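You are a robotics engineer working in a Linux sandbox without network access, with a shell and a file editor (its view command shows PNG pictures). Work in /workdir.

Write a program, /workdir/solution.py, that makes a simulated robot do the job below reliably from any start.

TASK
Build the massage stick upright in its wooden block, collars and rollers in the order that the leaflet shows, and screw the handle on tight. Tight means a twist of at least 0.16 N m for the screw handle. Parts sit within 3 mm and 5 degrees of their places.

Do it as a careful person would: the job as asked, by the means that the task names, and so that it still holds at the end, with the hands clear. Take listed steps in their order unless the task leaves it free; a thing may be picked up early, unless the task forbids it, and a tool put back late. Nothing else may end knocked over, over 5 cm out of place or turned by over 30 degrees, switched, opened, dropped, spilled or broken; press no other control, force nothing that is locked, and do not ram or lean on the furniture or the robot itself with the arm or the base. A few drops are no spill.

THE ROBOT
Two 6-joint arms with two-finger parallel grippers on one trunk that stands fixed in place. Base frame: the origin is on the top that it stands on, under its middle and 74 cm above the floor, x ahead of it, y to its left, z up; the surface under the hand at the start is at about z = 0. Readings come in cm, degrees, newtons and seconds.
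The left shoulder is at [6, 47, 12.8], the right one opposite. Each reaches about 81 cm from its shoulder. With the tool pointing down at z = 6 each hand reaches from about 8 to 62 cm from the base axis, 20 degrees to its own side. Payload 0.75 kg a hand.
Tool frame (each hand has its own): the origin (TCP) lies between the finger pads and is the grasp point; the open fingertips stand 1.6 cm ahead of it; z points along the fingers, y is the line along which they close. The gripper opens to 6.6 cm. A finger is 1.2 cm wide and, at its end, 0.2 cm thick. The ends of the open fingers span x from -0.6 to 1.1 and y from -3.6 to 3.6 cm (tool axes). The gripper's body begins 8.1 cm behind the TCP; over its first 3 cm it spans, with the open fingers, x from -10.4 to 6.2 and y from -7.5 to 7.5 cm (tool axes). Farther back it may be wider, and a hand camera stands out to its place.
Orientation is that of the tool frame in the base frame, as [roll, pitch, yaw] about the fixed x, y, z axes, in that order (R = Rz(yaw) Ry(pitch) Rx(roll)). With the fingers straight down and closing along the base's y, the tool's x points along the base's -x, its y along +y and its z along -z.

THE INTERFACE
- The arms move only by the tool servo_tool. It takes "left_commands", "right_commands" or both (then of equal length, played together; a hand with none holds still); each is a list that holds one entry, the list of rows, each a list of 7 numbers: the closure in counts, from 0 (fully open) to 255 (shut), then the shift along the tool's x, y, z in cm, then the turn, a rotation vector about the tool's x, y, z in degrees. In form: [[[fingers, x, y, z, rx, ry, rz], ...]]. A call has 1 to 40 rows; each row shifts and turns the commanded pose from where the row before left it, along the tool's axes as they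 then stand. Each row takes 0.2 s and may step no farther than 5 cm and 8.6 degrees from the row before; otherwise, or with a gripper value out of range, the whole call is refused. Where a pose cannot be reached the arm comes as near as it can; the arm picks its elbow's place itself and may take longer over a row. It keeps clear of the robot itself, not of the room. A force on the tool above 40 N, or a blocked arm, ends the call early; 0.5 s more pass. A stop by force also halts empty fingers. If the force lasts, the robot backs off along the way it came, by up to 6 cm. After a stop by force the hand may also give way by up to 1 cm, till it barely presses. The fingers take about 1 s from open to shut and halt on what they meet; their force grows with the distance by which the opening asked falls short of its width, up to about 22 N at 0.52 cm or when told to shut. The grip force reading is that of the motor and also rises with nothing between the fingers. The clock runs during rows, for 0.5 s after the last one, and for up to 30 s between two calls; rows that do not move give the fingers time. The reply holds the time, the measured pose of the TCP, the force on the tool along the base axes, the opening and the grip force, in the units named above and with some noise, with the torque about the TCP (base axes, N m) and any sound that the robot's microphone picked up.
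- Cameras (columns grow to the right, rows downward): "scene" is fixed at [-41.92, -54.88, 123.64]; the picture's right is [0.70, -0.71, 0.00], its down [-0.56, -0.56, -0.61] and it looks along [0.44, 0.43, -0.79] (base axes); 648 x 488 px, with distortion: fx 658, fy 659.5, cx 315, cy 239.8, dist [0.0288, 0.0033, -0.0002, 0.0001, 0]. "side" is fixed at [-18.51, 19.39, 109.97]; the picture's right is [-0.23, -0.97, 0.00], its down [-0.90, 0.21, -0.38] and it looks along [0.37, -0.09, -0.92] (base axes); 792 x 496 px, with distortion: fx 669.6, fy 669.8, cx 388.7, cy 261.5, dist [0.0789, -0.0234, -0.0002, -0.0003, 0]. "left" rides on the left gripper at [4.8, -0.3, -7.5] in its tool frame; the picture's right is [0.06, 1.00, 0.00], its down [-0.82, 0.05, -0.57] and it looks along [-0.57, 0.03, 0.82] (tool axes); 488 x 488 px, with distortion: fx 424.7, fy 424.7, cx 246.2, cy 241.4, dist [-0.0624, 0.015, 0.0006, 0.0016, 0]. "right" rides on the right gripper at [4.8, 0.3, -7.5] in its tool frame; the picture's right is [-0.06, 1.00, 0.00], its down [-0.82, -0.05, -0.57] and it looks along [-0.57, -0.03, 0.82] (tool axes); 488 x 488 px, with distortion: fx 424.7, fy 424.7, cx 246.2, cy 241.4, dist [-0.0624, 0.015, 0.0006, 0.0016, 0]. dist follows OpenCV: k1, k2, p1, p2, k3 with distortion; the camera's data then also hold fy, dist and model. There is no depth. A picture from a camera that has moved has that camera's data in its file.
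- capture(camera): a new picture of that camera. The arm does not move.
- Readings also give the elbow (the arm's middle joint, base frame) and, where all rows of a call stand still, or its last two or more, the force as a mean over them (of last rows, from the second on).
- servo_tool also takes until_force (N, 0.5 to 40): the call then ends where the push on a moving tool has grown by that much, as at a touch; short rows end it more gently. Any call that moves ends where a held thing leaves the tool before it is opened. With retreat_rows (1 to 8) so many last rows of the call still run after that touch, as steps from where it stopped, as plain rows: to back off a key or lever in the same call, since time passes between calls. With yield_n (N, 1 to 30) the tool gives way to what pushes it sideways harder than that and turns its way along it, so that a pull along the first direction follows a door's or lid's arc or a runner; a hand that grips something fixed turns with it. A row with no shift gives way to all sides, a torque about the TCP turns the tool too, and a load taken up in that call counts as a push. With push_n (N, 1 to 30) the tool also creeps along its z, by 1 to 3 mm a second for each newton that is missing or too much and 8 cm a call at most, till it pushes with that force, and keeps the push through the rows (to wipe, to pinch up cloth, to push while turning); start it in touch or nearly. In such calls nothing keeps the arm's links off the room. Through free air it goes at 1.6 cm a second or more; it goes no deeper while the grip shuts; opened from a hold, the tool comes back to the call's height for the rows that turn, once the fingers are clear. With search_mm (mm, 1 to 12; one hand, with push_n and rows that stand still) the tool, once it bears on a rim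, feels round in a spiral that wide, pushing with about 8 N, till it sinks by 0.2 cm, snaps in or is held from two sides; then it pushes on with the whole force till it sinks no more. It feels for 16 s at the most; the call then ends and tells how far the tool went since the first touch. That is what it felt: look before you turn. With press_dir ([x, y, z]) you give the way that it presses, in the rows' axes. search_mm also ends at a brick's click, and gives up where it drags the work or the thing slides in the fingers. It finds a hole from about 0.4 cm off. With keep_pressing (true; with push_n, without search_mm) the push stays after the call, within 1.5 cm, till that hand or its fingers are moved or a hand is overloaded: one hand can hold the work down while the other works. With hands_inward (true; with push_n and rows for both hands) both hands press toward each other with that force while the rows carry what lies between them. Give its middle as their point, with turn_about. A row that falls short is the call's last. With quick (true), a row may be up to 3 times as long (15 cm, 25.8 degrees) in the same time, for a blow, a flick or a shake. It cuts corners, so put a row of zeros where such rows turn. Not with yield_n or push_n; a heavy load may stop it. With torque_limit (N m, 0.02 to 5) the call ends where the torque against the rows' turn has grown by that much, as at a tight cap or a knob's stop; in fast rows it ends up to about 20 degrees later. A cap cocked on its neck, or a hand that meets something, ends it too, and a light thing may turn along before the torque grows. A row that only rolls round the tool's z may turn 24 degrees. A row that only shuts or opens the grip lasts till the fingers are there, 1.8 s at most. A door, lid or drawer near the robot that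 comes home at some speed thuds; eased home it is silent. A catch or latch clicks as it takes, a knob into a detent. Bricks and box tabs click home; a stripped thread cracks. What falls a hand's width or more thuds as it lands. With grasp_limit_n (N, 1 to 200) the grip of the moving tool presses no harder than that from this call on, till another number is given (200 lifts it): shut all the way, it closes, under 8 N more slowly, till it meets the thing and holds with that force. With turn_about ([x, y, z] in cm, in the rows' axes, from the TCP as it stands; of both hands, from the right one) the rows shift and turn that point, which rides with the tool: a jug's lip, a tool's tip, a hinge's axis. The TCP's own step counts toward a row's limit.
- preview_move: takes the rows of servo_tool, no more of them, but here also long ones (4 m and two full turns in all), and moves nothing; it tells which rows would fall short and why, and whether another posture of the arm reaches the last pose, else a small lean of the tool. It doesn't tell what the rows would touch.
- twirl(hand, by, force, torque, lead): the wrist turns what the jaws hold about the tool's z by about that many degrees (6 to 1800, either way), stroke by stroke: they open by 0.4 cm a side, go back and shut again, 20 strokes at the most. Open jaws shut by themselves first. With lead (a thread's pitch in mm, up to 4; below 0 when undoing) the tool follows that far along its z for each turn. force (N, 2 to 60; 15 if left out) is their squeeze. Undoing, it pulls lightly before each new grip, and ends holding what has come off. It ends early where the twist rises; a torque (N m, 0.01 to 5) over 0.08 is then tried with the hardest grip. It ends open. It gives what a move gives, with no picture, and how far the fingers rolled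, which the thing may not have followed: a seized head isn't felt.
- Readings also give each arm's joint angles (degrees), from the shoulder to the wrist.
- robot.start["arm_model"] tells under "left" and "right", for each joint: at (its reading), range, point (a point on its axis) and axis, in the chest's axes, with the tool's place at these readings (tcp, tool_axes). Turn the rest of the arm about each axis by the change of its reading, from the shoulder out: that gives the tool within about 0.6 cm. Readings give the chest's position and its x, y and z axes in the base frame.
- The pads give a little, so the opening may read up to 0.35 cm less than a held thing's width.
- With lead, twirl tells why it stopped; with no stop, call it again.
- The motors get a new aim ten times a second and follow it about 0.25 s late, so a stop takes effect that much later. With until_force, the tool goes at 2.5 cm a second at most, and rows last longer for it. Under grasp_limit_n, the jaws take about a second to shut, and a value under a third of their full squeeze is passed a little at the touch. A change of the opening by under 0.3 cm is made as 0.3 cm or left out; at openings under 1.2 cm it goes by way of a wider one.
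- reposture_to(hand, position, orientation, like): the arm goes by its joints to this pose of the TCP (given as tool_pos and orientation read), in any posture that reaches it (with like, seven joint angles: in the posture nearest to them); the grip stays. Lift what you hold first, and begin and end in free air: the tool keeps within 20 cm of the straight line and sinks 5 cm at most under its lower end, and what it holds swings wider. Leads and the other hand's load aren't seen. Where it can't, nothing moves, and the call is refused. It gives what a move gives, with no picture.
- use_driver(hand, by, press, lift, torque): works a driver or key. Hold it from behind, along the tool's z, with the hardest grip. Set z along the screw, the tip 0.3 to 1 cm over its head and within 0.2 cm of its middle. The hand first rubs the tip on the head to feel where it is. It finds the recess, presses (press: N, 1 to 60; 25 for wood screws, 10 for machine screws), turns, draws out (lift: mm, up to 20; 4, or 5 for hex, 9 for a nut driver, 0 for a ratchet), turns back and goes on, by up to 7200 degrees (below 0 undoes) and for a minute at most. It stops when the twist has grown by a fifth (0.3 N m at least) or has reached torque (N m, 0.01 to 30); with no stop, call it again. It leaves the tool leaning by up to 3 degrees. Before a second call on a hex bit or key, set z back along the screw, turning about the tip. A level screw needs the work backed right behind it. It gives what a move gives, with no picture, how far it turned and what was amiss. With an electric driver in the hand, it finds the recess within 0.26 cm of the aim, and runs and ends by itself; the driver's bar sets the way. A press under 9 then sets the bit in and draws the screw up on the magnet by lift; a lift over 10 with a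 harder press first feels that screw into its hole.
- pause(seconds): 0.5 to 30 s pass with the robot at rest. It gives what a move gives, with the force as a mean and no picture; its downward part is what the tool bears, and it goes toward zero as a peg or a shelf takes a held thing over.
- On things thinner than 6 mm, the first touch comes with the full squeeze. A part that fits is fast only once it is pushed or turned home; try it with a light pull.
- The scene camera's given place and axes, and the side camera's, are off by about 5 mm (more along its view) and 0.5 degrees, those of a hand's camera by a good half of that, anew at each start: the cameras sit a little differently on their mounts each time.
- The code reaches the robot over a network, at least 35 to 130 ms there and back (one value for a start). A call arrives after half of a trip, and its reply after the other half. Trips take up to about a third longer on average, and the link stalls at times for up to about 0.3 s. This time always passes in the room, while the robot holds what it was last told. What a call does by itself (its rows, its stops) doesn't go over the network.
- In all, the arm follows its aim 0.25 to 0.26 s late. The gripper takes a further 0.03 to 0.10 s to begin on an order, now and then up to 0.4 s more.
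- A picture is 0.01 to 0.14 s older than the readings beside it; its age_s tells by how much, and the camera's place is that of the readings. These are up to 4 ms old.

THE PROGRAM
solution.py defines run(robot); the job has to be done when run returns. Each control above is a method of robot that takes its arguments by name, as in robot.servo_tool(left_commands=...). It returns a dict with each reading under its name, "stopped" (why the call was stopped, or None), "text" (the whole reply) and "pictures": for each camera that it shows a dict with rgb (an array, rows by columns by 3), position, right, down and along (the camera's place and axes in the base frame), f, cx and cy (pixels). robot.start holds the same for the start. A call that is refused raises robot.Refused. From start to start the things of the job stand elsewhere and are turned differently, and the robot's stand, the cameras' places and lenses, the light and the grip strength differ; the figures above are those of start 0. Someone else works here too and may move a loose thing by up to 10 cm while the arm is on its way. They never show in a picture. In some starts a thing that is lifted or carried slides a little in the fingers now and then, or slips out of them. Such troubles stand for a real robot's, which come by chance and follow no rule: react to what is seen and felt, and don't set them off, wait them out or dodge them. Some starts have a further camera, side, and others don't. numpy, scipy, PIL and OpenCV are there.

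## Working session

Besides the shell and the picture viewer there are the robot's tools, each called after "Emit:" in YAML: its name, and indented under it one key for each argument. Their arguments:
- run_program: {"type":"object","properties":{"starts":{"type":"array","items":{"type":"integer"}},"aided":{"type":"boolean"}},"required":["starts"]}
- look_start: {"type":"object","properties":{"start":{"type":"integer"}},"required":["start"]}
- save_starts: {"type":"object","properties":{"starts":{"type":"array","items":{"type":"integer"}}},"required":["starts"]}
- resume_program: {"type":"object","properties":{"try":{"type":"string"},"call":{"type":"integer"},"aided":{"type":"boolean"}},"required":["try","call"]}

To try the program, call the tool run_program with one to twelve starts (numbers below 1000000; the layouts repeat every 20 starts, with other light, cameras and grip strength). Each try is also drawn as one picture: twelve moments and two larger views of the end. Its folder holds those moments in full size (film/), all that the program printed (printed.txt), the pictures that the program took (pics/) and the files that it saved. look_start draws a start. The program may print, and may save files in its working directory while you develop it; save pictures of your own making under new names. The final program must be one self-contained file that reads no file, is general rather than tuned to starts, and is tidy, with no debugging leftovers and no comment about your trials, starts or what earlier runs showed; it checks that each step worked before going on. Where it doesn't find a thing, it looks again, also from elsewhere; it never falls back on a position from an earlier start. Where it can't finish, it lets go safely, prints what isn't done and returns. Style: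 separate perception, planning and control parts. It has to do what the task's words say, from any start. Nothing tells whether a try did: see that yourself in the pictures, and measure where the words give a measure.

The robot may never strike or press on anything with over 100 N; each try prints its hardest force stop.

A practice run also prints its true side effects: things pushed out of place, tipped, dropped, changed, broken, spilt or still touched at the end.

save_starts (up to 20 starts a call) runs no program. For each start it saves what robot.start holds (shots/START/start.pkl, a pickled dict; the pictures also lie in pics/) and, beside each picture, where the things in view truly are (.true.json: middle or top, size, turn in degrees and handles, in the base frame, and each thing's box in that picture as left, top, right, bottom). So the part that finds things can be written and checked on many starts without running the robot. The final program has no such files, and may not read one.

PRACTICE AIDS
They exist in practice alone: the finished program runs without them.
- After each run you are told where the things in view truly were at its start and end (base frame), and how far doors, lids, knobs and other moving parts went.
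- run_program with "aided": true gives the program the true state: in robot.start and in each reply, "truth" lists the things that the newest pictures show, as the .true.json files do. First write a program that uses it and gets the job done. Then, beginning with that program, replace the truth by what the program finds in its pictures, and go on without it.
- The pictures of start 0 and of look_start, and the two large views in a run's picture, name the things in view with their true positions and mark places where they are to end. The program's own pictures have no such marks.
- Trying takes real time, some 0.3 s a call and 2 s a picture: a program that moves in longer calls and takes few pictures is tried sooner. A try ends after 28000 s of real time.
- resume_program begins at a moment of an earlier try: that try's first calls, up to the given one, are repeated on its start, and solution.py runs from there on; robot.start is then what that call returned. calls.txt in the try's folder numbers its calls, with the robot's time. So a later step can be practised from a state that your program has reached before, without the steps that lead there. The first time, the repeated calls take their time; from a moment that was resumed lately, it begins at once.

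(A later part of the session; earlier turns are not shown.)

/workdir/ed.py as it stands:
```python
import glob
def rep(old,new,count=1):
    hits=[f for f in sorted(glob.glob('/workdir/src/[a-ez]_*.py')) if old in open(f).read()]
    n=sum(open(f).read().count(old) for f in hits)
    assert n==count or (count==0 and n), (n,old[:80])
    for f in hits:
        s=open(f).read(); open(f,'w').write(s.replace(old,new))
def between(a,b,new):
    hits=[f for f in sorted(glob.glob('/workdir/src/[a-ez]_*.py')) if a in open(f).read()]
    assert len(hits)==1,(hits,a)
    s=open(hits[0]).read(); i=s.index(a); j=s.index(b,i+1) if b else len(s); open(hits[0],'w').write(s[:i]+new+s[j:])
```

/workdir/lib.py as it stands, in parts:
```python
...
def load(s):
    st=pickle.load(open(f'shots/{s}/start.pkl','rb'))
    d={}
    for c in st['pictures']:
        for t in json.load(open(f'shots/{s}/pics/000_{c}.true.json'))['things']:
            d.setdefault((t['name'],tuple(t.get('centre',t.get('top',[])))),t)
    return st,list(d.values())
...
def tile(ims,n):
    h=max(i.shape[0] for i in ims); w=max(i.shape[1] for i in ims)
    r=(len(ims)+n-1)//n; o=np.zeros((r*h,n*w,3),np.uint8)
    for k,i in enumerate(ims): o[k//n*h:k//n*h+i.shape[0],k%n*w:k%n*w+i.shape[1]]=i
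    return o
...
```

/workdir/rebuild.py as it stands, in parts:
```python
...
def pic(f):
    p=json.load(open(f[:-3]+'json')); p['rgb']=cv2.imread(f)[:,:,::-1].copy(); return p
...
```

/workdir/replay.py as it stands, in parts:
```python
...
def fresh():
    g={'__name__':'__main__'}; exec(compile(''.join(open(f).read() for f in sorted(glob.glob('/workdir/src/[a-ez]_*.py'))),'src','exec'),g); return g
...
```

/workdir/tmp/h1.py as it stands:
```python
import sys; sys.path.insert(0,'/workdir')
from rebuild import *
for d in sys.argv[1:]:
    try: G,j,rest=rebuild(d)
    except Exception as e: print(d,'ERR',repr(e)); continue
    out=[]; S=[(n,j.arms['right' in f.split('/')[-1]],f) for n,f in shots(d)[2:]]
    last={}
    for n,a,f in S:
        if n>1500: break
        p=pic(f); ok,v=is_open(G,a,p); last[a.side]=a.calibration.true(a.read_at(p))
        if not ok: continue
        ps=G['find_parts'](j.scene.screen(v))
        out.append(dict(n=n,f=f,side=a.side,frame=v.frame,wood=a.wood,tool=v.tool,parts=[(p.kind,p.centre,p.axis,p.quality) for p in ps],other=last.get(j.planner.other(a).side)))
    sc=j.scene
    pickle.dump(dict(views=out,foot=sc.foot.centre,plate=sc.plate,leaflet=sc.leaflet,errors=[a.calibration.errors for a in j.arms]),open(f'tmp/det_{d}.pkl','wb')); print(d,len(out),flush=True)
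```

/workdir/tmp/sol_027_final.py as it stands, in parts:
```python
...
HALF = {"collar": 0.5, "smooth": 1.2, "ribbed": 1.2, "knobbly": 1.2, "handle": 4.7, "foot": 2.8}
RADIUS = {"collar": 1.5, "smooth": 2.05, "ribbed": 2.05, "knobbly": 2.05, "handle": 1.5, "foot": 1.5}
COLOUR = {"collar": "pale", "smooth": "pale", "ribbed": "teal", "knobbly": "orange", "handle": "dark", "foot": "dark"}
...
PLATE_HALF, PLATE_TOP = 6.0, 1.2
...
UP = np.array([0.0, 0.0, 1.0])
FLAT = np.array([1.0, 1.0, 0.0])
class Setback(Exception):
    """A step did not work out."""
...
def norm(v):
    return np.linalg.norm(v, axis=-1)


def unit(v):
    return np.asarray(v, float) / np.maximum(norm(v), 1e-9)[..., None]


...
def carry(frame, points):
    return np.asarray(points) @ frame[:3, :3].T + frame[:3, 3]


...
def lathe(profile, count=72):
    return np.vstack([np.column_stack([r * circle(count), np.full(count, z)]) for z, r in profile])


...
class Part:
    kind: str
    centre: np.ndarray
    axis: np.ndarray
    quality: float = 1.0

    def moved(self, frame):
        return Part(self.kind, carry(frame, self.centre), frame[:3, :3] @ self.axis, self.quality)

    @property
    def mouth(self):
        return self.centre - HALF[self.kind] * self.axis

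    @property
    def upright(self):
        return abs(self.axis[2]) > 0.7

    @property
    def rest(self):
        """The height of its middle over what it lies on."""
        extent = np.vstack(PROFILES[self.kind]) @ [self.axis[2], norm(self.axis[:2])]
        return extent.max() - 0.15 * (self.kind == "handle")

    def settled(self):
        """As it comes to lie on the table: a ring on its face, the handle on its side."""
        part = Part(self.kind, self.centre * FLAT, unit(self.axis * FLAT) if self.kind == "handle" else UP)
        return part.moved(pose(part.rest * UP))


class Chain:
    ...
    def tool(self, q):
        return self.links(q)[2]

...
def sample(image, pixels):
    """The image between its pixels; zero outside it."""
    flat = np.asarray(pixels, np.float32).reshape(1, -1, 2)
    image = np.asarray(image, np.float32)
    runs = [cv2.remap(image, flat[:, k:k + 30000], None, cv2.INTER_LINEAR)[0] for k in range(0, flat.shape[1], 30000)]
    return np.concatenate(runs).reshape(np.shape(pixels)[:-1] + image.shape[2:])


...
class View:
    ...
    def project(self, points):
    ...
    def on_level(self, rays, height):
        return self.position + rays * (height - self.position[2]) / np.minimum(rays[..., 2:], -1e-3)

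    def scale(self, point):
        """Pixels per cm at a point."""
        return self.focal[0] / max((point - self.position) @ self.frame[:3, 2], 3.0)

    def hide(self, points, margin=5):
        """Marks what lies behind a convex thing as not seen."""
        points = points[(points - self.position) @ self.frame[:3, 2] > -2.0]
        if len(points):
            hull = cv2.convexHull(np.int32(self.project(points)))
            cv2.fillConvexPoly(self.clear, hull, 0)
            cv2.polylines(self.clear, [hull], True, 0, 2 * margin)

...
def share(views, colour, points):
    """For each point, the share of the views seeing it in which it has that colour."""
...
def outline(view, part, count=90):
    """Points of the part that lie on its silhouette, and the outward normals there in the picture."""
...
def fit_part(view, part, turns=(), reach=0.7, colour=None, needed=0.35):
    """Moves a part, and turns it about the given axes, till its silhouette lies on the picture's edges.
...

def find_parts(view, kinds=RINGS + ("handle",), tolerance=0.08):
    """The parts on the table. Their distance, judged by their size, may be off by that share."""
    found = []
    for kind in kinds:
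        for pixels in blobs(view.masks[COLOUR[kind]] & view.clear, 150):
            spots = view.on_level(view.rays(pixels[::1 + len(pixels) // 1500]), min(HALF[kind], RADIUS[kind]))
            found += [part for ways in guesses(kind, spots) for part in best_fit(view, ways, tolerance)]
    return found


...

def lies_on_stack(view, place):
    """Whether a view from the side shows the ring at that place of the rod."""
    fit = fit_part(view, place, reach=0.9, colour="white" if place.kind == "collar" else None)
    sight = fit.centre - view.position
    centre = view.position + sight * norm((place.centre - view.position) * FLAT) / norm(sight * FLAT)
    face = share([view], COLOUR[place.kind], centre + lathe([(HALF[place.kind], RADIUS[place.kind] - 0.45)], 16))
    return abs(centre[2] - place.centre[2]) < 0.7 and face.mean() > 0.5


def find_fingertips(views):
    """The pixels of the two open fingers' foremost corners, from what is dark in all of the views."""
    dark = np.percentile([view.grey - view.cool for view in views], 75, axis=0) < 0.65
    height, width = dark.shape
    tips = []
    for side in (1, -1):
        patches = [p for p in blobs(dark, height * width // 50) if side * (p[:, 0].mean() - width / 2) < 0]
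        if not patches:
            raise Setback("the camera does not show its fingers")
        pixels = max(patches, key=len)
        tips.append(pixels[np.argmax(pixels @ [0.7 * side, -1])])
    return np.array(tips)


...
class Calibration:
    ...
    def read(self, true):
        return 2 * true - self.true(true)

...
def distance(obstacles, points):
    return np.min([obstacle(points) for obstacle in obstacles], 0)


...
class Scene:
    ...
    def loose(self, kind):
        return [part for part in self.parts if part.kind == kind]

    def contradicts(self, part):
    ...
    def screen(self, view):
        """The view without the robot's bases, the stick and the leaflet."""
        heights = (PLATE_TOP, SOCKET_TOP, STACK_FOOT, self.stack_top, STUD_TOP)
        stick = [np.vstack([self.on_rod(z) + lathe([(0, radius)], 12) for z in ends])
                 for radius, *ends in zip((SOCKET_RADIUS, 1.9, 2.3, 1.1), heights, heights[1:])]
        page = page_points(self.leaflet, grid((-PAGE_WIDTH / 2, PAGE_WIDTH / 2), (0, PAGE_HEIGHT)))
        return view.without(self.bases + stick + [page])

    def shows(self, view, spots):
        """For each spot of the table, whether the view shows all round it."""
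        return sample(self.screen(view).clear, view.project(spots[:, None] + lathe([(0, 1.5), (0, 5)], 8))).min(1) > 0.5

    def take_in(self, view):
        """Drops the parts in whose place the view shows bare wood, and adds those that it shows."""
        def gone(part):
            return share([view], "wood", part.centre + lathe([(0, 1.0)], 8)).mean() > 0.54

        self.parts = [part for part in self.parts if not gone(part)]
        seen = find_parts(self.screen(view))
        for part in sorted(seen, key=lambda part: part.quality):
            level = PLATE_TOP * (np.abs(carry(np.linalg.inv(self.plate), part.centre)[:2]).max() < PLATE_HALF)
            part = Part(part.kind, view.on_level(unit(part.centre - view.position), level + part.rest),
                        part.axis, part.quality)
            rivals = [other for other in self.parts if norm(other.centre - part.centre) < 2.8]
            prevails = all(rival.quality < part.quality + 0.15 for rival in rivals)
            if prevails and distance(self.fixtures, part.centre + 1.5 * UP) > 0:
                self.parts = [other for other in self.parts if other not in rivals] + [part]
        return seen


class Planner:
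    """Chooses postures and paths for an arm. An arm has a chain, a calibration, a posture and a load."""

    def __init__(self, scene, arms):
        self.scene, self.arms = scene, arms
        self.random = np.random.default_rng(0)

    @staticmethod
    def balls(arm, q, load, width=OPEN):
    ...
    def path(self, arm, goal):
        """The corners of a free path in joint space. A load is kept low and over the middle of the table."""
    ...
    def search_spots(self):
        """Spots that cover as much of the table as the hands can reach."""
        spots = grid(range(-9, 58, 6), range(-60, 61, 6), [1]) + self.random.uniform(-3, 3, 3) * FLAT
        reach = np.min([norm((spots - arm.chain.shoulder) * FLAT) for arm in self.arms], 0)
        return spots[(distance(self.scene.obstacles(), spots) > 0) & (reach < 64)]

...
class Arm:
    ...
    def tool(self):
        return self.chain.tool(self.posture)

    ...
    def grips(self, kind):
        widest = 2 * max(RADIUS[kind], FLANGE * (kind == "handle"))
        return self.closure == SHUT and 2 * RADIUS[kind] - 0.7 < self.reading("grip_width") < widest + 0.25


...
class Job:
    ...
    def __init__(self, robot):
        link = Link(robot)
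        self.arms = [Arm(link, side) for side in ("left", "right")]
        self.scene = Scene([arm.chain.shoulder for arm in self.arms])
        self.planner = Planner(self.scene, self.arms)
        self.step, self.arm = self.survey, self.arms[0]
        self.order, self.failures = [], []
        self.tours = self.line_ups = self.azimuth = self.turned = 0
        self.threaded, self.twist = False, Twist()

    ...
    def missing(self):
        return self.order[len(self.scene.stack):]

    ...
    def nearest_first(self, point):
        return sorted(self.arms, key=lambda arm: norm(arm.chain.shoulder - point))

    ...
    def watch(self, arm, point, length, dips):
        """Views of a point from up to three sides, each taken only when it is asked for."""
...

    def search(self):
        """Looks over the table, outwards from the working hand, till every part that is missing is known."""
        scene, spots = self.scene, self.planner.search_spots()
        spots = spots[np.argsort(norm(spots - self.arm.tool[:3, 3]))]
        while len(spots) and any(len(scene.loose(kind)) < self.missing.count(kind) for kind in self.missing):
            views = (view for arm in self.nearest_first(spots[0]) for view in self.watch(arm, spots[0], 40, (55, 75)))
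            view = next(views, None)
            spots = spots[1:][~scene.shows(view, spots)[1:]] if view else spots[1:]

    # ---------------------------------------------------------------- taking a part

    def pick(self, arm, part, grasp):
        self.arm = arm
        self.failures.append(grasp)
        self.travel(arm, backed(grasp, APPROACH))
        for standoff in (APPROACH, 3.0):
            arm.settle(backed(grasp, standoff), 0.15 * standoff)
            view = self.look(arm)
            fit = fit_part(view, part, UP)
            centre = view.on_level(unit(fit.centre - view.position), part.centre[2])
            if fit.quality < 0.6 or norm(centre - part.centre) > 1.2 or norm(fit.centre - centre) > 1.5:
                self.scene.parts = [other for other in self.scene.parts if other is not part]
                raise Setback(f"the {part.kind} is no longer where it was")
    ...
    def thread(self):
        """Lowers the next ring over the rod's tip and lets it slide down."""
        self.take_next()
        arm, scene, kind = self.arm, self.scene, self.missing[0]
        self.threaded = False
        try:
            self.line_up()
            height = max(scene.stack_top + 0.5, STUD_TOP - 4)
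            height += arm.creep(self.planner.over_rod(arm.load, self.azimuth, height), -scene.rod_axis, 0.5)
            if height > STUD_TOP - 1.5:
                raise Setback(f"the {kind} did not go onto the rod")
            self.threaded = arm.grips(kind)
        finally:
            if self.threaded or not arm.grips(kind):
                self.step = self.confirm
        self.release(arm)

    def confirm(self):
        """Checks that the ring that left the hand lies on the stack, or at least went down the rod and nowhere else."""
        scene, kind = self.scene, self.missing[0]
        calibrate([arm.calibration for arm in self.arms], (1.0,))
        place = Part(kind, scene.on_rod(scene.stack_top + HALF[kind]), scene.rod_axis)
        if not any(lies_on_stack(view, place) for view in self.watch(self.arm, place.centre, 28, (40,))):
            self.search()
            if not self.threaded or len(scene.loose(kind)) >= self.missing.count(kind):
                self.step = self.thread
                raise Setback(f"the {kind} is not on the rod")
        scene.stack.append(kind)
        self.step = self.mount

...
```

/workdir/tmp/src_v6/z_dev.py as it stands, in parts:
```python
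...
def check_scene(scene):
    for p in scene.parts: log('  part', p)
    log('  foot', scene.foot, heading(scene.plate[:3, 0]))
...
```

View /workdir/tmp/a.png

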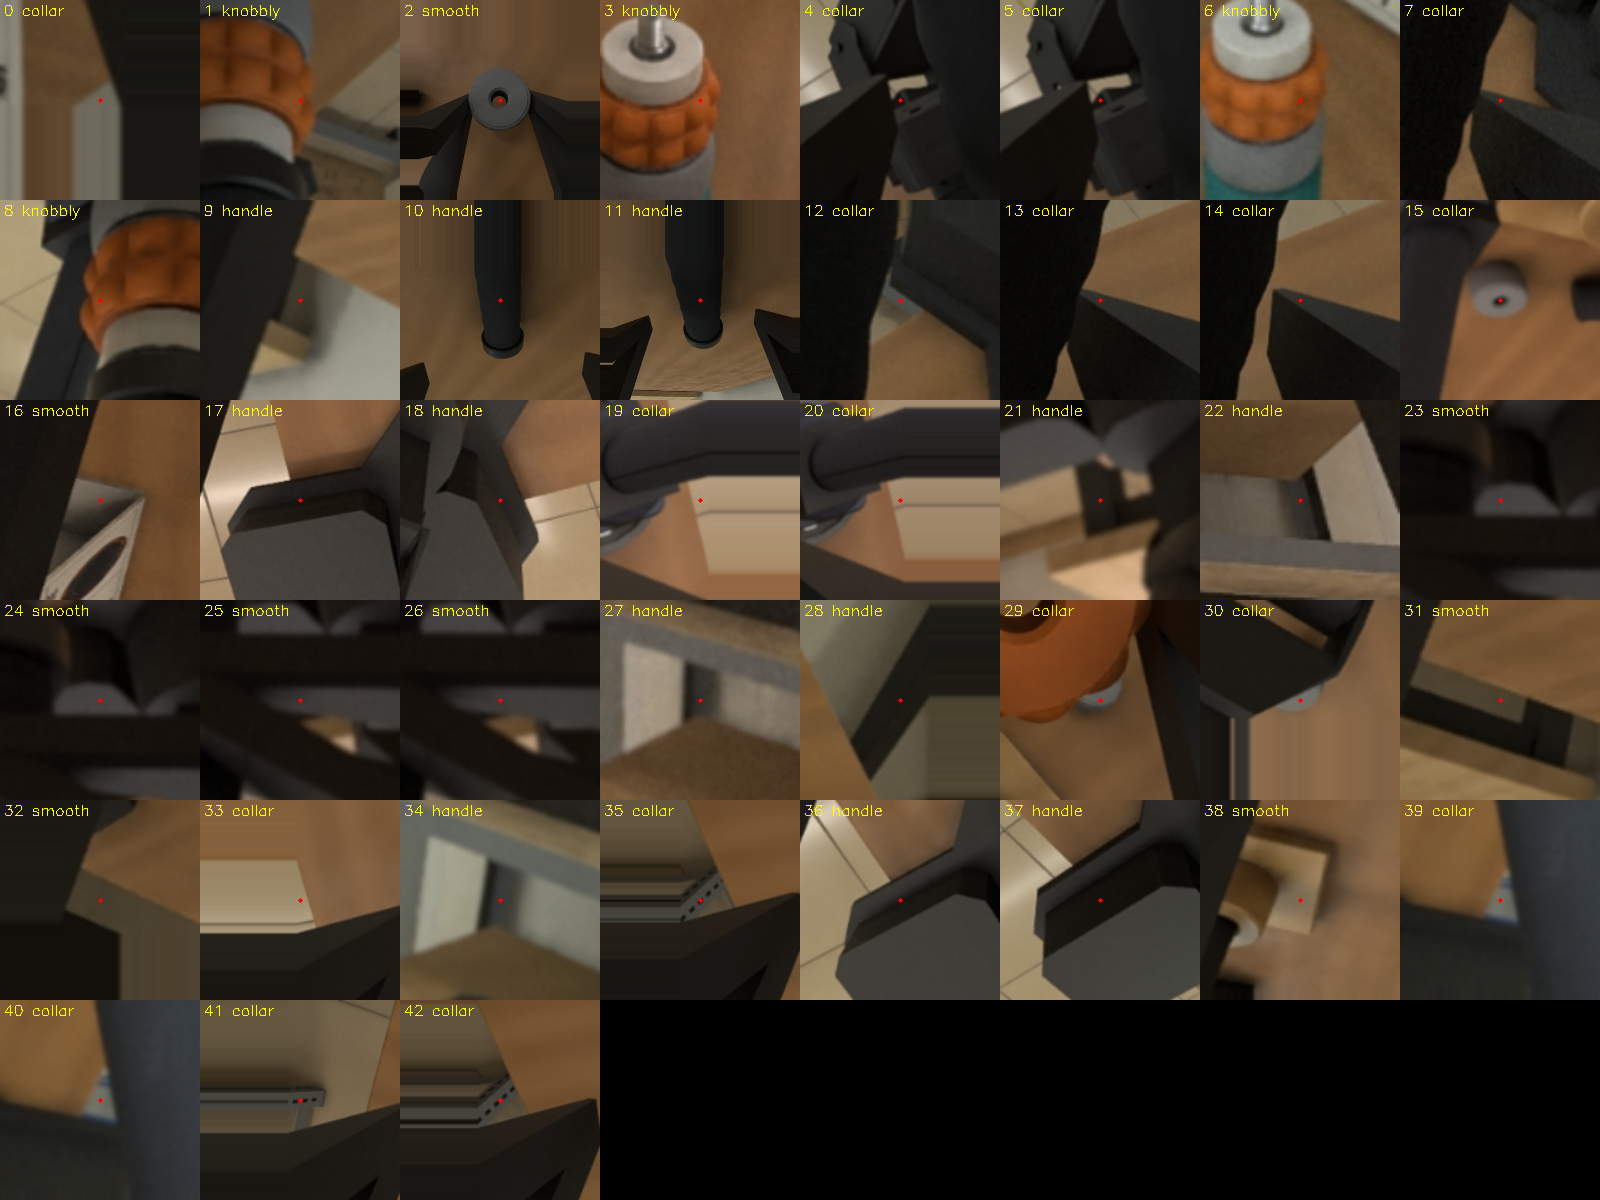

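```bash
cd /workdir && cat tmp/h1a.txt; cat > tmp/h3.py <<'EOF'
import sys; sys.path.insert(0,'/workdir')
from rebuild import *
from lib import tile
np.set_printoptions(suppress=True,precision=2,linewidth=200)
ORDER='collar knobbly smooth ribbed ribbed smooth knobbly collar'.split()
def cases(G):
    out=[]
    for f in sorted(glob.glob('tmp/det_*.pkl')):
        D=pickle.load(open(f,'rb')); s=f.split('start')[1][:-4]; foot=D['foot']; tops=10.2+np.cumsum([0]+[2*G['HALF'][k] for k in ORDER]); k=0
        for w in D['views']:
            F=w['frame']; aim=F[:3,3]+28*F[:3,2]; dip=np.degrees(np.arcsin(-F[2,2]))
            conf=np.linalg.norm((aim-foot)[:2])<2.2 and abs(dip-40)<4.5 and k<8
            if not (conf or w['n']<50): continue
            v=G['View'](pic(w['f']),F,w['wood'])
            for fg in G['fingers'](6.6): v.hide(G['carry'](w['tool'],fg))
            place=lambda k:G['Part'](ORDER[k],foot*G['FLAT']+(tops[k]+G['HALF'][ORDER[k]])*G['UP'],G['UP'])
            if w['n']<50:
                if G['sample'](v.clear,v.project(G['surface'](place(0)))).min()>.5: out.append((s,w['n'],0,False,v,place(0)))
            elif s=='66':
                if w['n']<72: out.append((s,w['n'],0,False,v,place(0)))
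            else:
                out.append((s,w['n'],k,True,v,place(k)))
                if k<7: out.append((s,w['n'],k+1,False,v,place(k+1)))
                k+=1
    return out
if __name__=='__main__':
    G=fresh(); G['log']=lambda *a:None; globals().update({k:G[k] for k in 'fit_part norm FLAT UP share lathe HALF RADIUS COLOUR sample unit'.split()}); R=[]
    for s,n,k,pos,view,place in cases(G):
        fit = fit_part(view, place, reach=0.9, colour="white" if place.kind == "collar" else None)
        sight = fit.centre - view.position
        centre = view.position + sight * norm((place.centre - view.position) * FLAT) / norm(sight * FLAT)
        top=centre + lathe([(HALF[place.kind], RADIUS[place.kind] - 0.45)], 16); low=centre + lathe([(-HALF[place.kind], RADIUS[place.kind] - 0.45)], 16)
        face = share([view], COLOUR[place.kind], top).mean()*1.3; cover=share([view], COLOUR[place.kind], low).mean()*1.3
        white=np.median(sample(view.grey,view.project(top)))
        R.append((k,pos,fit.quality,abs(centre[2]-place.centre[2]),face,cover,white,G['lies_on_stack'](view,place),int(s),n))
    R=np.array(R,float)
    for k in range(8):
        for pos in (1,0):
            r=R[(R[:,0]==k)&(R[:,1]==pos)]
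            print(k,ORDER[k],pos,len(r),'accepted',int(r[:,7].sum()),*[f'{nm}{np.percentile(r[:,c],[0,50,100])}' for c,nm in zip(range(2,7),'q dz face cover white'.split())])
    print(R[R[:,1]!=R[:,7]])
EOF
OMP_NUM_THREADS=1 python3 tmp/h3.py
```

```text
0 collar 1 6 accepted 6 q[0.84 0.88 0.89] dz[0.02 0.14 0.2 ] face[1. 1. 1.] cover[0.96 1.   1.  ] white[1.6  1.76 1.91]
0 collar 0 53 accepted 7 q[0.   0.   0.37] dz[ 0.    0.   37.85] face[0.   0.19 0.75] cover[0.   0.28 0.83] white[0.41 0.53 0.81]
1 knobbly 1 6 accepted 4 q[0.68 0.93 0.93] dz[0.04 0.14 0.21] face[0.37 0.89 0.94] cover[0.89 0.97 1.  ] white[0.91 0.98 1.13]
1 knobbly 0 6 accepted 0 q[0. 0. 1.] dz[0.   0.   0.87] face[0.   0.   0.25] cover[0.   0.   0.25] white[0.89 1.19 1.35]
2 smooth 1 6 accepted 2 q[0.   0.   0.93] dz[0.   0.   0.17] face[0.   0.22 1.  ] cover[0. 0. 1.] white[0.83 1.03 1.28]
2 smooth 0 6 accepted 0 q[0. 0. 0.] dz[0. 0. 0.] face[0.   0.06 0.54] cover[0.   0.   0.06] white[0.94 1.04 1.41]
3 ribbed 1 6 accepted 2 q[0.   0.   0.93] dz[0.  0.  0.2] face[0.   0.   0.89] cover[0. 0. 1.] white[1.03 1.08 1.27]
3 ribbed 0 6 accepted 0 q[0. 0. 0.] dz[0. 0. 0.] face[0. 0. 0.] cover[0. 0. 0.] white[0.94 1.01 1.49]
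4 ribbed 1 6 accepted 2 q[0.   0.2  0.74] dz[0.   0.04 0.69] face[0.   0.09 0.88] cover[0.   0.47 1.  ] white[0.95 1.08 1.35]
4 ribbed 0 6 accepted 0 q[0.  0.  0.4] dz[0.   0.   0.72] face[0.   0.   0.37] cover[0.   0.   0.94] white[0.7  1.02 1.11]
5 smooth 1 6 accepted 2 q[0.   0.28 0.59] dz[0.   0.12 2.55] face[0.12 0.31 1.  ] cover[0.   0.17 1.  ] white[0.93 1.03 1.2 ]
5 smooth 0 6 accepted 0 q[0. 0. 0.] dz[0.   0.   2.26] face[0.17 0.21 0.56] cover[0.   0.12 0.26] white[0.96 1.1  1.49]
6 knobbly 1 6 accepted 2 q[0.   0.   0.91] dz[0.   0.   0.12] face[0.   0.03 0.88] cover[0.   0.   0.97] white[0.98 1.14 1.79]
6 knobbly 0 6 accepted 0 q[0. 0. 0.] dz[0. 0. 0.] face[0. 0. 0.] cover[0. 0. 0.] white[0.89 1.07 1.54]
7 collar 1 6 accepted 3 q[0.   0.11 0.57] dz[0.   0.3  0.51] face[0.   0.56 1.  ] cover[0.   0.57 1.  ] white[0.36 1.25 1.77]
7 collar 0 6 accepted 2 q[0. 0. 0.] dz[0. 0. 0.] face[0.12 0.55 1.  ] cover[0.06 0.41 0.97] white[0.91 1.24 1.72]
[[  0.     0.     0.     0.     0.75   0.75   0.74   1.    56.    16.  ]
 [  0.     0.     0.     0.     0.75   0.75   0.73   1.    58.    16.  ]
 [  2.     1.     0.     0.     0.     0.     0.87   0.    58.   141.  ]
 [  3.     1.     0.     0.     0.     0.     1.04   0.    58.   143.  ]
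 [  4.     1.     0.     0.     0.     0.     1.04   0.    58.   145.  ]
 [  5.     1.     0.     0.66   0.44   0.2    1.02   0.    58.   185.  ]
 [  6.     1.     0.     0.     0.     0.     1.04   0.    58.   220.  ]
 [  0.     0.     0.     0.     0.73   0.73   0.71   1.    59.    16.  ]
 [  1.     1.     0.68   0.12   0.37   1.     1.13   0.    59.   121.  ]
 [  2.     1.     0.     0.     0.37   0.     0.83   0.    59.   123.  ]
 [  3.     1.     0.     0.     0.     0.     1.14   0.    59.   167.  ]
 [  4.     1.     0.4    0.69   0.19   0.94   1.35   0.    59.   204.  ]
 [  5.     1.     0.57   2.55   0.12   0.     1.12   0.    59.   243.  ]
 [  6.     1.     0.     0.     0.06   0.     1.3    0.    59.   282.  ]
 [  7.     1.     0.     0.51   0.     0.     0.36   0.    59.   319.  ]
 [  0.     0.     0.     0.     0.69   0.64   0.67   1.    60.    16.  ]
 [  0.     0.     0.     0.     0.7    0.69   0.68   1.    63.    36.  ]
 [  1.     1.     0.92   0.21   0.61   0.99   1.     0.    63.   124.  ]
 [  2.     1.     0.     0.     0.     0.     1.28   0.    63.   126.  ]
 [  3.     1.     0.     0.     0.     0.     1.27   0.    63.   128.  ]
 [  4.     1.     0.     0.     0.     0.     1.1    0.    63.   301.  ]
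 [  5.     1.     0.     0.     0.14   0.14   1.02   0.    63.   337.  ]
 [  6.     1.     0.     0.     0.     0.     1.79   0.    63.   373.  ]
 [  7.     0.     0.     0.     0.97   0.97   1.71   1.    63.   373.  ]
 [  7.     1.     0.     0.     0.2    0.27   0.93   0.    63.   410.  ]
 [  2.     1.     0.     0.     0.06   0.     1.     0.    65.   145.  ]
 [  3.     1.     0.     0.     0.     0.     1.1    0.    65.   147.  ]
 [  4.     1.     0.     0.     0.     0.     1.16   0.    65.   149.  ]
 [  5.     1.     0.     0.     0.19   0.12   0.93   0.    65.   185.  ]
 [  6.     1.     0.     0.     0.     0.     1.23   0.    65.   224.  ]
 [  7.     0.     0.     0.     1.     0.78   1.72   1.    65.   224.  ]
 [  7.     1.     0.     0.     0.19   0.19   1.05   0.    65.   259.  ]
 [  0.     0.     0.     0.     0.71   0.74   0.72   1.    66.    18.  ]
 [  0.     0.     0.37   0.27   0.66   0.83   0.73   1.    66.    70.  ]]
```

```bash
cd /workdir && cat tmp/h1a.txt; ps aux | grep h1.py | head -3; ls tmp/det_*
```

```text
agent     4407  0.0  0.0   4320  2668 ?        S    00:24   0:00 grep h1.py
tmp/det_026_start56.pkl
tmp/det_026_start58.pkl
tmp/det_026_start59.pkl
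tmp/det_026_start60.pkl
tmp/det_027_start63.pkl
tmp/det_027_start65.pkl
tmp/det_027_start66.pkl
```

```bash
cd /workdir && python3 - <<'EOF'
s=open('tmp/h3.py').read()
a=s.index('def cases'); b=s.index("if __name__")
s=s[:a]+'''def cases(G):
    tops=10.2+np.cumsum([0]+[2*G['HALF'][k] for k in ORDER]); mids=(tops[1:]+tops[:-1])/2
    for f in sorted(glob.glob('tmp/det_*.pkl')):
        D=pickle.load(open(f,'rb')); s=f.split('start')[1][:-4]; foot=D['foot']; L=[]
        for w in D['views']:
            F=w['frame']; aim=F[:3,3]+28*F[:3,2]; dip=np.degrees(np.arcsin(-F[2,2]))
            conf=np.linalg.norm((aim-foot)[:2])<2.2 and abs(dip-40)<4.5 and w['n']>50 and aim[2]<27.3
            if conf or w['n']<50: L.append((w,int(np.argmin(abs(mids-(F[2,3]-18+.2)))) if conf else -1))
        place=lambda k:G['Part'](ORDER[k],foot*G['FLAT']+mids[k]*G['UP'],G['UP'])
        for w,k in L:
            if s=='66' and w['n']>72: break
            v=G['View'](pic(w['f']),w['frame'],w['wood']); v.f=w['f']
            for fg in G['fingers'](6.6): v.hide(G['carry'](w['tool'],fg))
            if k<0:
                if G['sample'](v.clear,v.project(G['surface'](place(0)))).min()>.5: yield (s,w['n'],0,False,v,place(0))
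                continue
            pos=s!='66' and max(u['n'] for u,m in L if m==k)-w['n']<7
            yield (s,w['n'],k,pos,v,place(k))
            if pos and k<7: yield (s,w['n'],k+1,False,v,place(k+1))
'''+s[b:]
s=s.replace("int(s),n))","int(s),n))\n        if R[-1][1]!=R[-1][7]: ims.append(cv2.resize(cv2.getRectSubPix(cv2.imread(view.f),(120,120),tuple(map(float,view.project(place.centre)))),(240,240)))").replace("R=[]","R=[]; ims=[]")+"    if ims: cv2.imwrite('tmp/a.png',tile(ims,6))\n"
open('tmp/h3.py','w').write(s)
EOF
sleep 330; cat tmp/h1a.txt; OMP_NUM_THREADS=1 python3 tmp/h3.py
```

```text
026_start61 101
026_start62 102
027_start64 119
027_start67 110
0 collar 1 9 accepted 6 q[0.   0.84 0.89] dz[0.   0.11 0.38] face[0.26 1.   1.  ] cover[0.44 1.   1.  ] white[0.69 1.73 1.92]
0 collar 0 77 accepted 10 q[0.   0.   0.37] dz[ 0.    0.   37.85] face[0.   0.25 0.75] cover[0.   0.23 0.83] white[0.41 0.54 0.81]
1 knobbly 1 12 accepted 8 q[0.   0.92 0.94] dz[0.   0.14 0.25] face[0.   0.72 0.94] cover[0.   0.99 1.  ] white[0.84 1.01 1.13]
1 knobbly 0 12 accepted 0 q[0. 0. 1.] dz[0.   0.   0.87] face[0.   0.   0.25] cover[0.   0.   0.25] white[0.89 1.09 1.49]
2 smooth 1 10 accepted 9 q[0.   0.91 0.94] dz[0.   0.2  0.31] face[0.12 1.   1.  ] cover[0. 1. 1.] white[1.05 1.16 1.23]
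2 smooth 0 19 accepted 0 q[0.   0.   0.51] dz[0.   0.   2.03] face[0.   0.   0.54] cover[0.   0.   0.12] white[0.83 1.03 1.44]
3 ribbed 1 10 accepted 9 q[0.   0.91 0.92] dz[0.   0.18 0.35] face[0.   0.89 0.94] cover[0. 1. 1.] white[0.93 1.02 1.2 ]
3 ribbed 0 10 accepted 0 q[0. 0. 0.] dz[0. 0. 0.] face[0. 0. 0.] cover[0. 0. 0.] white[0.96 1.11 1.42]
4 ribbed 1 8 accepted 8 q[0.61 0.71 0.78] dz[0.08 0.25 0.33] face[0.87 0.88 0.89] cover[1. 1. 1.] white[0.86 1.02 1.2 ]
4 ribbed 0 14 accepted 0 q[0.   0.34 0.43] dz[0.   0.74 1.82] face[0.   0.19 0.44] cover[0.   0.94 1.  ] white[0.9  1.01 1.35]
5 smooth 1 8 accepted 8 q[0.28 0.58 0.6 ] dz[0.11 0.26 0.55] face[0.99 1.   1.  ] cover[0.73 1.   1.  ] white[0.96 1.05 1.13]
5 smooth 0 10 accepted 1 q[0.   0.07 0.58] dz[0.02 2.66 2.84] face[0.08 0.12 0.94] cover[0.   0.   0.48] white[0.87 1.   1.76]
6 knobbly 1 9 accepted 9 q[0.9  0.91 0.91] dz[0.07 0.21 0.36] face[0.86 0.88 0.88] cover[0.86 0.97 1.  ] white[0.85 0.95 1.02]
6 knobbly 0 10 accepted 0 q[0. 0. 0.] dz[0. 0. 0.] face[0.   0.   0.06] cover[0. 0. 0.] white[0.36 1.   1.84]
7 collar 1 10 accepted 10 q[0.53 0.91 0.98] dz[0.05 0.2  0.46] face[0.89 1.   1.  ] cover[1. 1. 1.] white[1.45 1.74 2.07]
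7 collar 0 13 accepted 0 q[0. 0. 0.] dz[0.   0.   0.51] face[0.   0.12 0.18] cover[0.   0.12 0.17] white[0.36 0.91 1.17]
[[  0.     0.     0.     0.     0.75   0.75   0.74   1.    56.    16.  ]
 [  0.     0.     0.     0.     0.75   0.75   0.73   1.    58.    16.  ]
 [  5.     0.     0.13   0.02   0.94   0.48   1.76   1.    58.   257.  ]
 [  0.     0.     0.     0.     0.73   0.73   0.71   1.    59.    16.  ]
 [  1.     1.     0.68   0.12   0.37   1.     1.13   0.    59.   121.  ]
 [  0.     0.     0.     0.     0.69   0.64   0.67   1.    60.    16.  ]
 [  1.     1.     0.     0.     0.     0.     1.01   0.    60.    83.  ]
 [  2.     1.     0.     0.     0.12   0.     1.05   0.    60.   118.  ]
 [  3.     1.     0.     0.     0.     0.     0.95   0.    60.   154.  ]
 [  0.     0.     0.     0.     0.69   0.69   0.66   1.    61.    16.  ]
 [  0.     0.     0.     0.     0.7    0.72   0.72   1.    62.    16.  ]
 [  0.     0.     0.     0.     0.7    0.69   0.68   1.    63.    36.  ]
 [  1.     1.     0.91   0.24   0.62   1.     1.     0.    63.   126.  ]
 [  1.     1.     0.9    0.25   0.65   0.99   1.03   0.    63.   128.  ]
 [  0.     1.     0.     0.     0.26   0.44   0.69   0.    64.    66.  ]
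 [  0.     1.     0.3    0.38   0.54   0.75   0.8    0.    64.    68.  ]
 [  0.     1.     0.36   0.37   0.52   0.79   0.71   0.    64.    70.  ]
 [  0.     0.     0.     0.     0.71   0.74   0.72   1.    66.    18.  ]
 [  0.     0.     0.37   0.27   0.66   0.83   0.73   1.    66.    70.  ]
 [  0.     0.     0.     0.     0.66   0.68   0.66   1.    67.    16.  ]]
```

View /workdir/tmp/a.png

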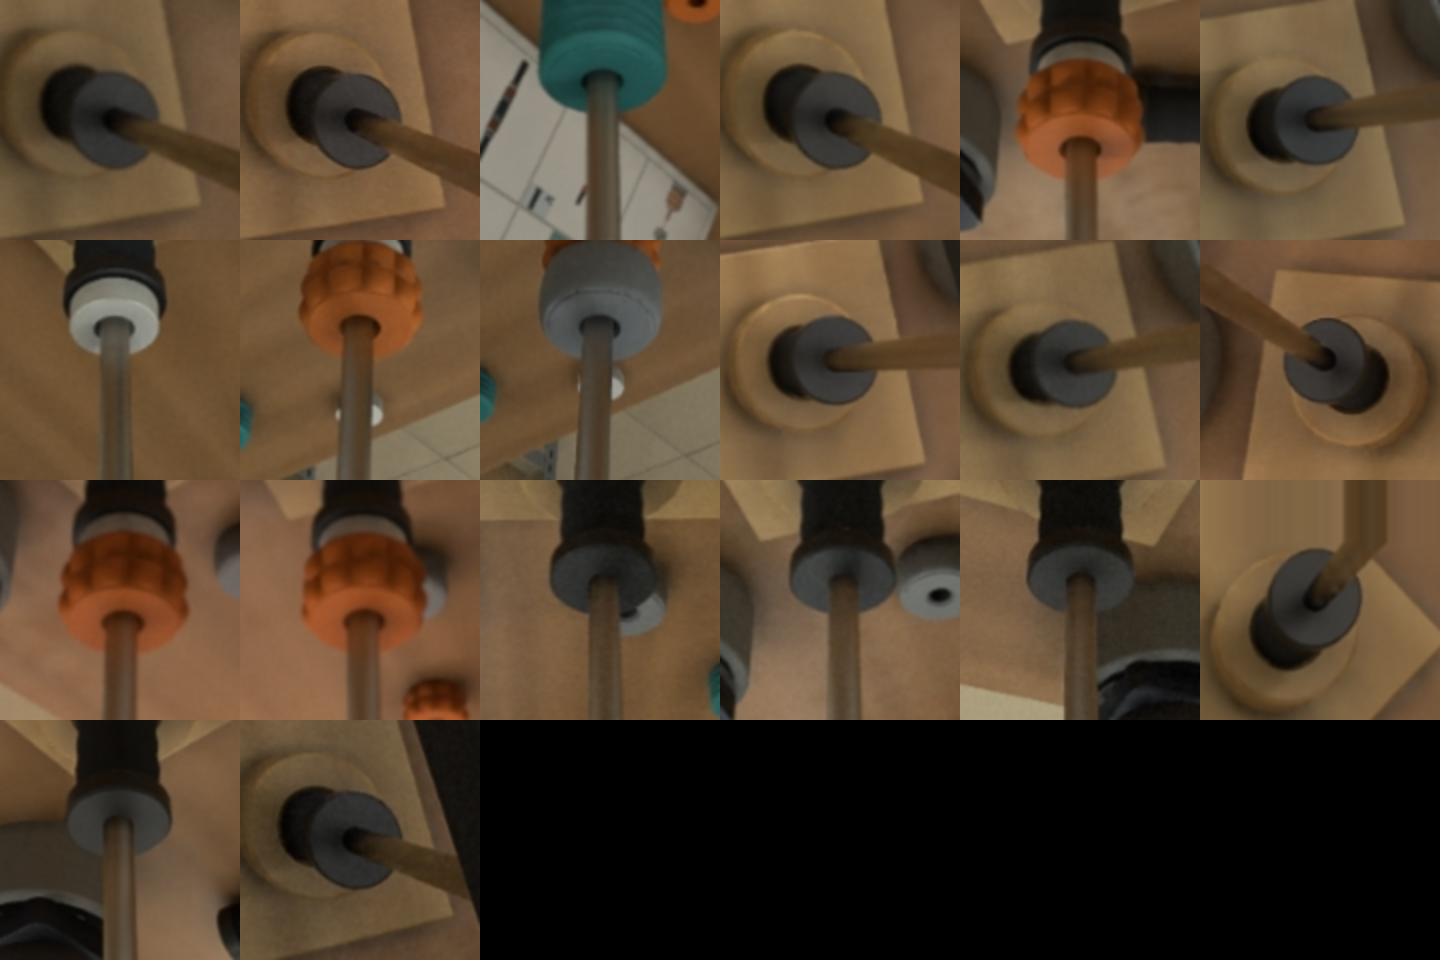

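```bash
cd /workdir && cat > tmp/e3.py <<'EOF'
import sys; sys.path.insert(0,'/workdir')
from ed import rep, between
between('def lies_on_stack(', 'def find_fingertips', '''def lies_on_stack(view, place, below):
    """Whether a view from the side shows the ring at that place of the rod, on a part of the kind below.

    The ring has to hide the face that it lies on; on its own kind, its upper face has to show.
    """
    kind, white = place.kind, place.kind == "collar"
    fit = fit_part(view, place, reach=0.9, colour="white" if white else None)
    sight = fit.centre - view.position
    centre = view.position + sight * norm((place.centre - view.position) * FLAT) / norm(sight * FLAT)
    lower, upper = (centre + lathe([(side * HALF[kind], RADIUS[kind] - 0.45)], 16) for side in (-1, 1))
    coloured = share([view], COLOUR[kind], upper if below == kind else lower).mean() > 0.5
    bright = np.median(sample(view.grey, view.project(upper))) > 1.15
    log('    on stack', fit.quality, centre - place.centre, coloured, bright)  #D
    return fit.quality > 0.25 and abs(centre[2] - place.centre[2]) < 0.7 and coloured and (bright or not white)


''')
rep('''    quality: float = 1.0

''','''    quality: float = 1.0
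    sure: bool = False

''')
rep('''def find_parts(view, kinds''','''def on_wood(view, part):
    """Whether the part is near enough to tell, and has the table round it."""
    points, normals = outline(view, part)
    around = view.project(points) + normals * max(4, 0.6 * view.scale(part.centre))
    wood = sample(view.masks["wood"] & view.clear, around).sum() / max(sample(view.clear, around).sum(), 1)
    return norm(part.centre - view.position) < min(20 + 55 * wood, 70)


def find_parts(view, kinds''')
rep('''        return [part for part in self.parts if part.kind == kind]
''','''        return [part for part in self.parts if part.kind == kind and part.sure]

    def doubt(self, kind):
        """The parts of that kind count again only once they have been seen anew."""
        for part in self.loose(kind):
            part.sure = False
''')
between('''        """Drops the parts in whose place''','''class Planner''','''        """Drops the parts in whose place the view shows bare wood, and adds those that it shows.

        A part is sure once it has been seen in two views.
        """
        def gone(part):
            return share([view], "wood", part.centre + lathe([(0, 1.0)], 8)).mean() > 0.54

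        known = self.parts = [part for part in self.parts if not gone(part)]
        screened = self.screen(view)
        seen = [part for part in find_parts(screened) if on_wood(screened, part)]
        for part in sorted(seen, key=lambda part: part.quality):
            level = PLATE_TOP * (np.abs(carry(np.linalg.inv(self.plate), part.centre)[:2]).max() < PLATE_HALF)
            part = Part(part.kind, view.on_level(unit(part.centre - view.position), level + part.rest),
                        part.axis, part.quality)
            for other in known:
                if other.kind == part.kind and norm(other.centre - part.centre) < 2.8:
                    other.sure = part.sure = True
            rivals = [other for other in self.parts if norm(other.centre - part.centre) < 2.8]
            prevails = all(rival.quality < part.quality + 0.15 for rival in rivals)
            if prevails and distance(self.fixtures, part.centre + 1.5 * UP) > 0:
                self.parts = [other for other in self.parts if other not in rivals] + [part]
        return seen


''')
between('''    def search(self):''','''    # ---------------------------------------------------------------- taking a part''','''    def views_of(self, spot, length):
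        return (view for arm in self.nearest_first(spot) for view in self.watch(arm, spot, length, (55, 75)))

    def look_again(self):
        """While parts are lacking, goes over those that are not sure, and forgets them if they do not show again."""
        scene = self.scene
        for part in sorted(scene.parts, key=lambda part: -part.quality):
            views = itertools.islice(self.views_of(part.centre, 33), 3)
            while self.lacking and part in scene.parts and not part.sure:
                log('  AGAIN', part)  #D
                if not next(views, None):
                    scene.parts.remove(part)
                    log('  FORGOT', part)  #D

    def search(self):
        """Looks over the table, outwards from the working hand, till no part is lacking."""
        spots = self.planner.search_spots()
        spots = spots[np.argsort(norm(spots - self.arm.tool[:3, 3]))]
        self.look_again()
        while len(spots) and self.lacking:
            view = next(self.views_of(spots[0], 40), None)
            log('  search', spots[0], len(spots), [part.kind + '?' * (not part.sure) for part in self.scene.parts])  #D
            spots = spots[1:][~self.scene.shows(view, spots)[1:]] if view else spots[1:]
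            self.look_again()

''')
rep('''    @property
    def mount(self):
        return self.seat_handle''','''    @property
    def lacking(self):
        """Whether a part that is missing from the rod has not been found on the table."""
        return any(len(self.scene.loose(kind)) < self.missing.count(kind) for kind in self.missing)

    @property
    def mount(self):
        return self.seat_handle''')
rep('''        self.arm = arm
        self.failures.append(grasp)
''','''        self.arm, part.sure = arm, False
        self.failures.append(grasp)
''')
rep('''        self.failures = []
        raise Setback(f"no {kind}''','''        self.failures = []
        self.scene.doubt(kind)
        raise Setback(f"no {kind}''')
rep('''            if self.threaded or not arm.grips(kind):
''','''            if self.threaded or (not arm.grips(kind) and norm((arm.tool[:3, 3] - scene.stud) * FLAT) < 10):
''')
rep('''        if not any(lies_on_stack(view, place) for view in self.watch(self.arm, place.centre, 28, (40,))):
            self.search()
''','''        below = scene.stack[-1] if scene.stack else "foot"
        if not any(lies_on_stack(view, place, below) for view in self.watch(self.arm, place.centre, 28, (40,))):
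            scene.doubt(kind)
            self.search()
''')
rep('''for p in scene.parts: log('  part', p)''','''for p in scene.parts: log('  part', p, p.sure)''')
EOF
python3 tmp/e3.py && sed -i "s/G\['lies_on_stack'\](view,place)/G['lies_on_stack'](view,place,(['foot']+ORDER)[k])/" tmp/h3.py && OMP_NUM_THREADS=1 python3 tmp/h3.py | tail -22; cat > tmp/h4.py <<'EOF'
import pickle, numpy as np
np.set_printoptions(suppress=True,precision=1,linewidth=200)
rows=pickle.load(open('tmp/rows.pkl','rb'))
ok=lambda r:r[7]<min(20+55*r[8],70)
print('rare kept',sum(ok(r) for r in rows if r[1]<3),'of',sum(r[1]<3 for r in rows))
for r in rows:
    if r[1]<3 and ok(r): print('  kept',r[0],r[2],r[3],r[4],f'q{r[6]:.2f} d{r[7]:.0f} wood{r[8]:.2f}')
print('frequent dropped',sum(not ok(r) for r in rows if r[1]>=3),'of',sum(r[1]>=3 for r in rows))
for r in rows:
    if r[1]>=3 and not ok(r) and r[7]<56: print('  dropped',r[0],r[1],r[2],r[3],r[4],f'q{r[6]:.2f} d{r[7]:.0f} wood{r[8]:.2f}')
EOF
python3 tmp/h4.py
```

```text
0 collar 1 10 accepted 7 q[0.   0.86 0.89] dz[0.   0.13 0.38] face[0.26 1.   1.  ] cover[0.44 1.   1.  ] white[0.69 1.74 1.92]
0 collar 0 85 accepted 0 q[0.   0.   0.37] dz[ 0.    0.   37.85] face[0.   0.25 0.75] cover[0.   0.23 0.83] white[0.41 0.54 0.81]
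1 knobbly 1 13 accepted 12 q[0.   0.93 0.94] dz[0.   0.15 0.36] face[0.   0.72 0.94] cover[0. 1. 1.] white[0.84 1.   1.13]
1 knobbly 0 13 accepted 0 q[0. 0. 1.] dz[0.   0.   0.87] face[0.   0.   0.25] cover[0.   0.   0.25] white[0.89 1.11 1.49]
2 smooth 1 11 accepted 10 q[0.   0.91 0.94] dz[0.   0.2  0.31] face[0.12 1.   1.  ] cover[0. 1. 1.] white[1.05 1.14 1.23]
2 smooth 0 20 accepted 0 q[0.   0.   0.51] dz[0.   0.   2.03] face[0.   0.   0.54] cover[0.   0.   0.12] white[0.83 1.03 1.44]
3 ribbed 1 11 accepted 10 q[0.   0.91 0.92] dz[0.   0.18 0.35] face[0.   0.89 0.94] cover[0. 1. 1.] white[0.93 1.03 1.2 ]
3 ribbed 0 11 accepted 0 q[0. 0. 0.] dz[0. 0. 0.] face[0. 0. 0.] cover[0. 0. 0.] white[0.96 1.08 1.42]
4 ribbed 1 9 accepted 9 q[0.61 0.71 0.78] dz[0.08 0.25 0.33] face[0.87 0.88 0.89] cover[1. 1. 1.] white[0.86 1.   1.2 ]
4 ribbed 0 15 accepted 0 q[0.   0.34 0.43] dz[0.   0.74 1.82] face[0.   0.19 0.44] cover[0.   0.94 1.  ] white[0.9  1.01 1.35]
5 smooth 1 9 accepted 9 q[0.28 0.58 0.6 ] dz[0.11 0.28 0.55] face[0.99 1.   1.  ] cover[0.73 1.   1.  ] white[0.96 1.06 1.14]
5 smooth 0 11 accepted 0 q[0.   0.13 0.58] dz[0.02 2.62 2.84] face[0.08 0.12 0.94] cover[0.   0.   0.48] white[0.87 0.99 1.76]
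6 knobbly 1 9 accepted 9 q[0.9  0.91 0.91] dz[0.07 0.21 0.36] face[0.86 0.88 0.88] cover[0.86 0.97 1.  ] white[0.85 0.95 1.02]
6 knobbly 0 11 accepted 0 q[0. 0. 0.] dz[0. 0. 0.] face[0.   0.   0.06] cover[0. 0. 0.] white[0.36 1.05 1.84]
7 collar 1 11 accepted 11 q[0.53 0.92 0.98] dz[0.05 0.21 0.46] face[0.89 1.   1.  ] cover[1. 1. 1.] white[1.45 1.83 2.1 ]
7 collar 0 14 accepted 0 q[0. 0. 0.] dz[0.   0.   0.51] face[0.   0.12 0.51] cover[0.   0.11 0.17] white[0.36 0.91 1.17]
[[  1.     1.     0.     0.     0.     0.     1.01   0.    60.    83.  ]
 [  2.     1.     0.     0.     0.12   0.     1.05   0.    60.   118.  ]
 [  3.     1.     0.     0.     0.     0.     0.95   0.    60.   154.  ]
 [  0.     1.     0.     0.     0.26   0.44   0.69   0.    64.    66.  ]
 [  0.     1.     0.3    0.38   0.54   0.75   0.8    0.    64.    68.  ]
 [  0.     1.     0.36   0.37   0.52   0.79   0.71   0.    64.    70.  ]]
rare kept 7 of 43
  kept 58 274 smooth [ 46.3 -14.9   1.2] q0.62 d9 wood0.75
  kept 60 388 handle [29.2 -6.3  1.7] q0.81 d18 wood1.00
  kept 60 391 handle [29.3 -6.4  1.7] q0.85 d11 wood1.00
  kept 63 284 collar [-8.6  4.   1.5] q0.48 d47 wood0.55
  kept 63 322 collar [-8.7  4.3  1.5] q0.48 d43 wood0.62
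  kept 66 100 collar [16.2 -2.6  1.5] q0.49 d42 wood0.58
  kept 66 447 collar [-7.7 62.6  1.5] q0.48 d40 wood0.96
frequent dropped 150 of 1620
  dropped 58 8 515 collar [ 3.9 11.1  1.5] q0.49 d43 wood0.13
  dropped 58 8 526 collar [ 4.2 11.4  1.5] q0.51 d37 wood0.16
  dropped 58 8 532 collar [ 5.  11.5  1.5] q0.54 d42 wood0.14
  dropped 58 8 569 collar [ 4.9 11.   1.5] q0.49 d39 wood0.16
  dropped 58 8 596 collar [ 4.9 11.2  1.5] q0.49 d41 wood0.14
  dropped 58 8 625 collar [ 5.8 11.4  1.5] q0.52 d42 wood0.16
  dropped 58 8 643 collar [ 5.4 11.2  1.5] q0.52 d40 wood0.15
  dropped 58 8 718 collar [ 4.2 11.   1.5] q0.49 d38 wood0.08
  dropped 59 7 422 smooth [14.6 15.1  2.1] q0.53 d40 wood0.35
  dropped 59 7 446 smooth [14.7 15.1  2.1] q0.56 d41 wood0.34
  dropped 59 7 591 smooth [14.6 15.1  2.1] q0.55 d40 wood0.34
  dropped 63 28 103 collar [ 34.4 -25.5   0.5] q0.52 d55 wood0.51
  dropped 63 4 221 collar [10.2 -9.7  0.5] q0.66 d54 wood0.60
  dropped 63 3 243 collar [ 10.3 -10.5   0.5] q0.72 d53 wood0.45
  dropped 63 15 551 smooth [18.8 10.4  2.1] q0.56 d39 wood0.30
  dropped 63 15 557 smooth [18.8 10.5  2.1] q0.52 d37 wood0.31
  dropped 63 15 569 smooth [18.7 10.4  2.1] q0.53 d37 wood0.30
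  dropped 63 15 585 smooth [18.6 10.3  2. ] q0.54 d40 wood0.31
  dropped 63 15 591 smooth [18.8 10.5  2.1] q0.57 d39 wood0.30
  dropped 63 15 608 smooth [18.7 10.3  2.1] q0.55 d40 wood0.35
  dropped 63 15 614 smooth [18.6 10.2  2. ] q0.55 d40 wood0.30
  dropped 63 15 620 smooth [18.7 10.3  2.1] q0.59 d37 wood0.30
  dropped 63 15 632 smooth [18.8 10.5  2.1] q0.53 d38 wood0.31
  dropped 63 15 638 smooth [18.7 10.3  2.1] q0.58 d37 wood0.30
  dropped 63 15 644 smooth [18.7 10.4  2.1] q0.56 d37 wood0.30
  dropped 63 15 649 smooth [18.7 10.5  2.1] q0.56 d38 wood0.30
  dropped 63 15 672 smooth [18.6 10.5  2.1] q0.49 d39 wood0.31
  dropped 66 5 46 collar [17.6 -4.6  0.5] q0.49 d53 wood0.56
  dropped 66 79 1159 handle [10.5 -8.4  1.6] q0.77 d56 wood0.61
```

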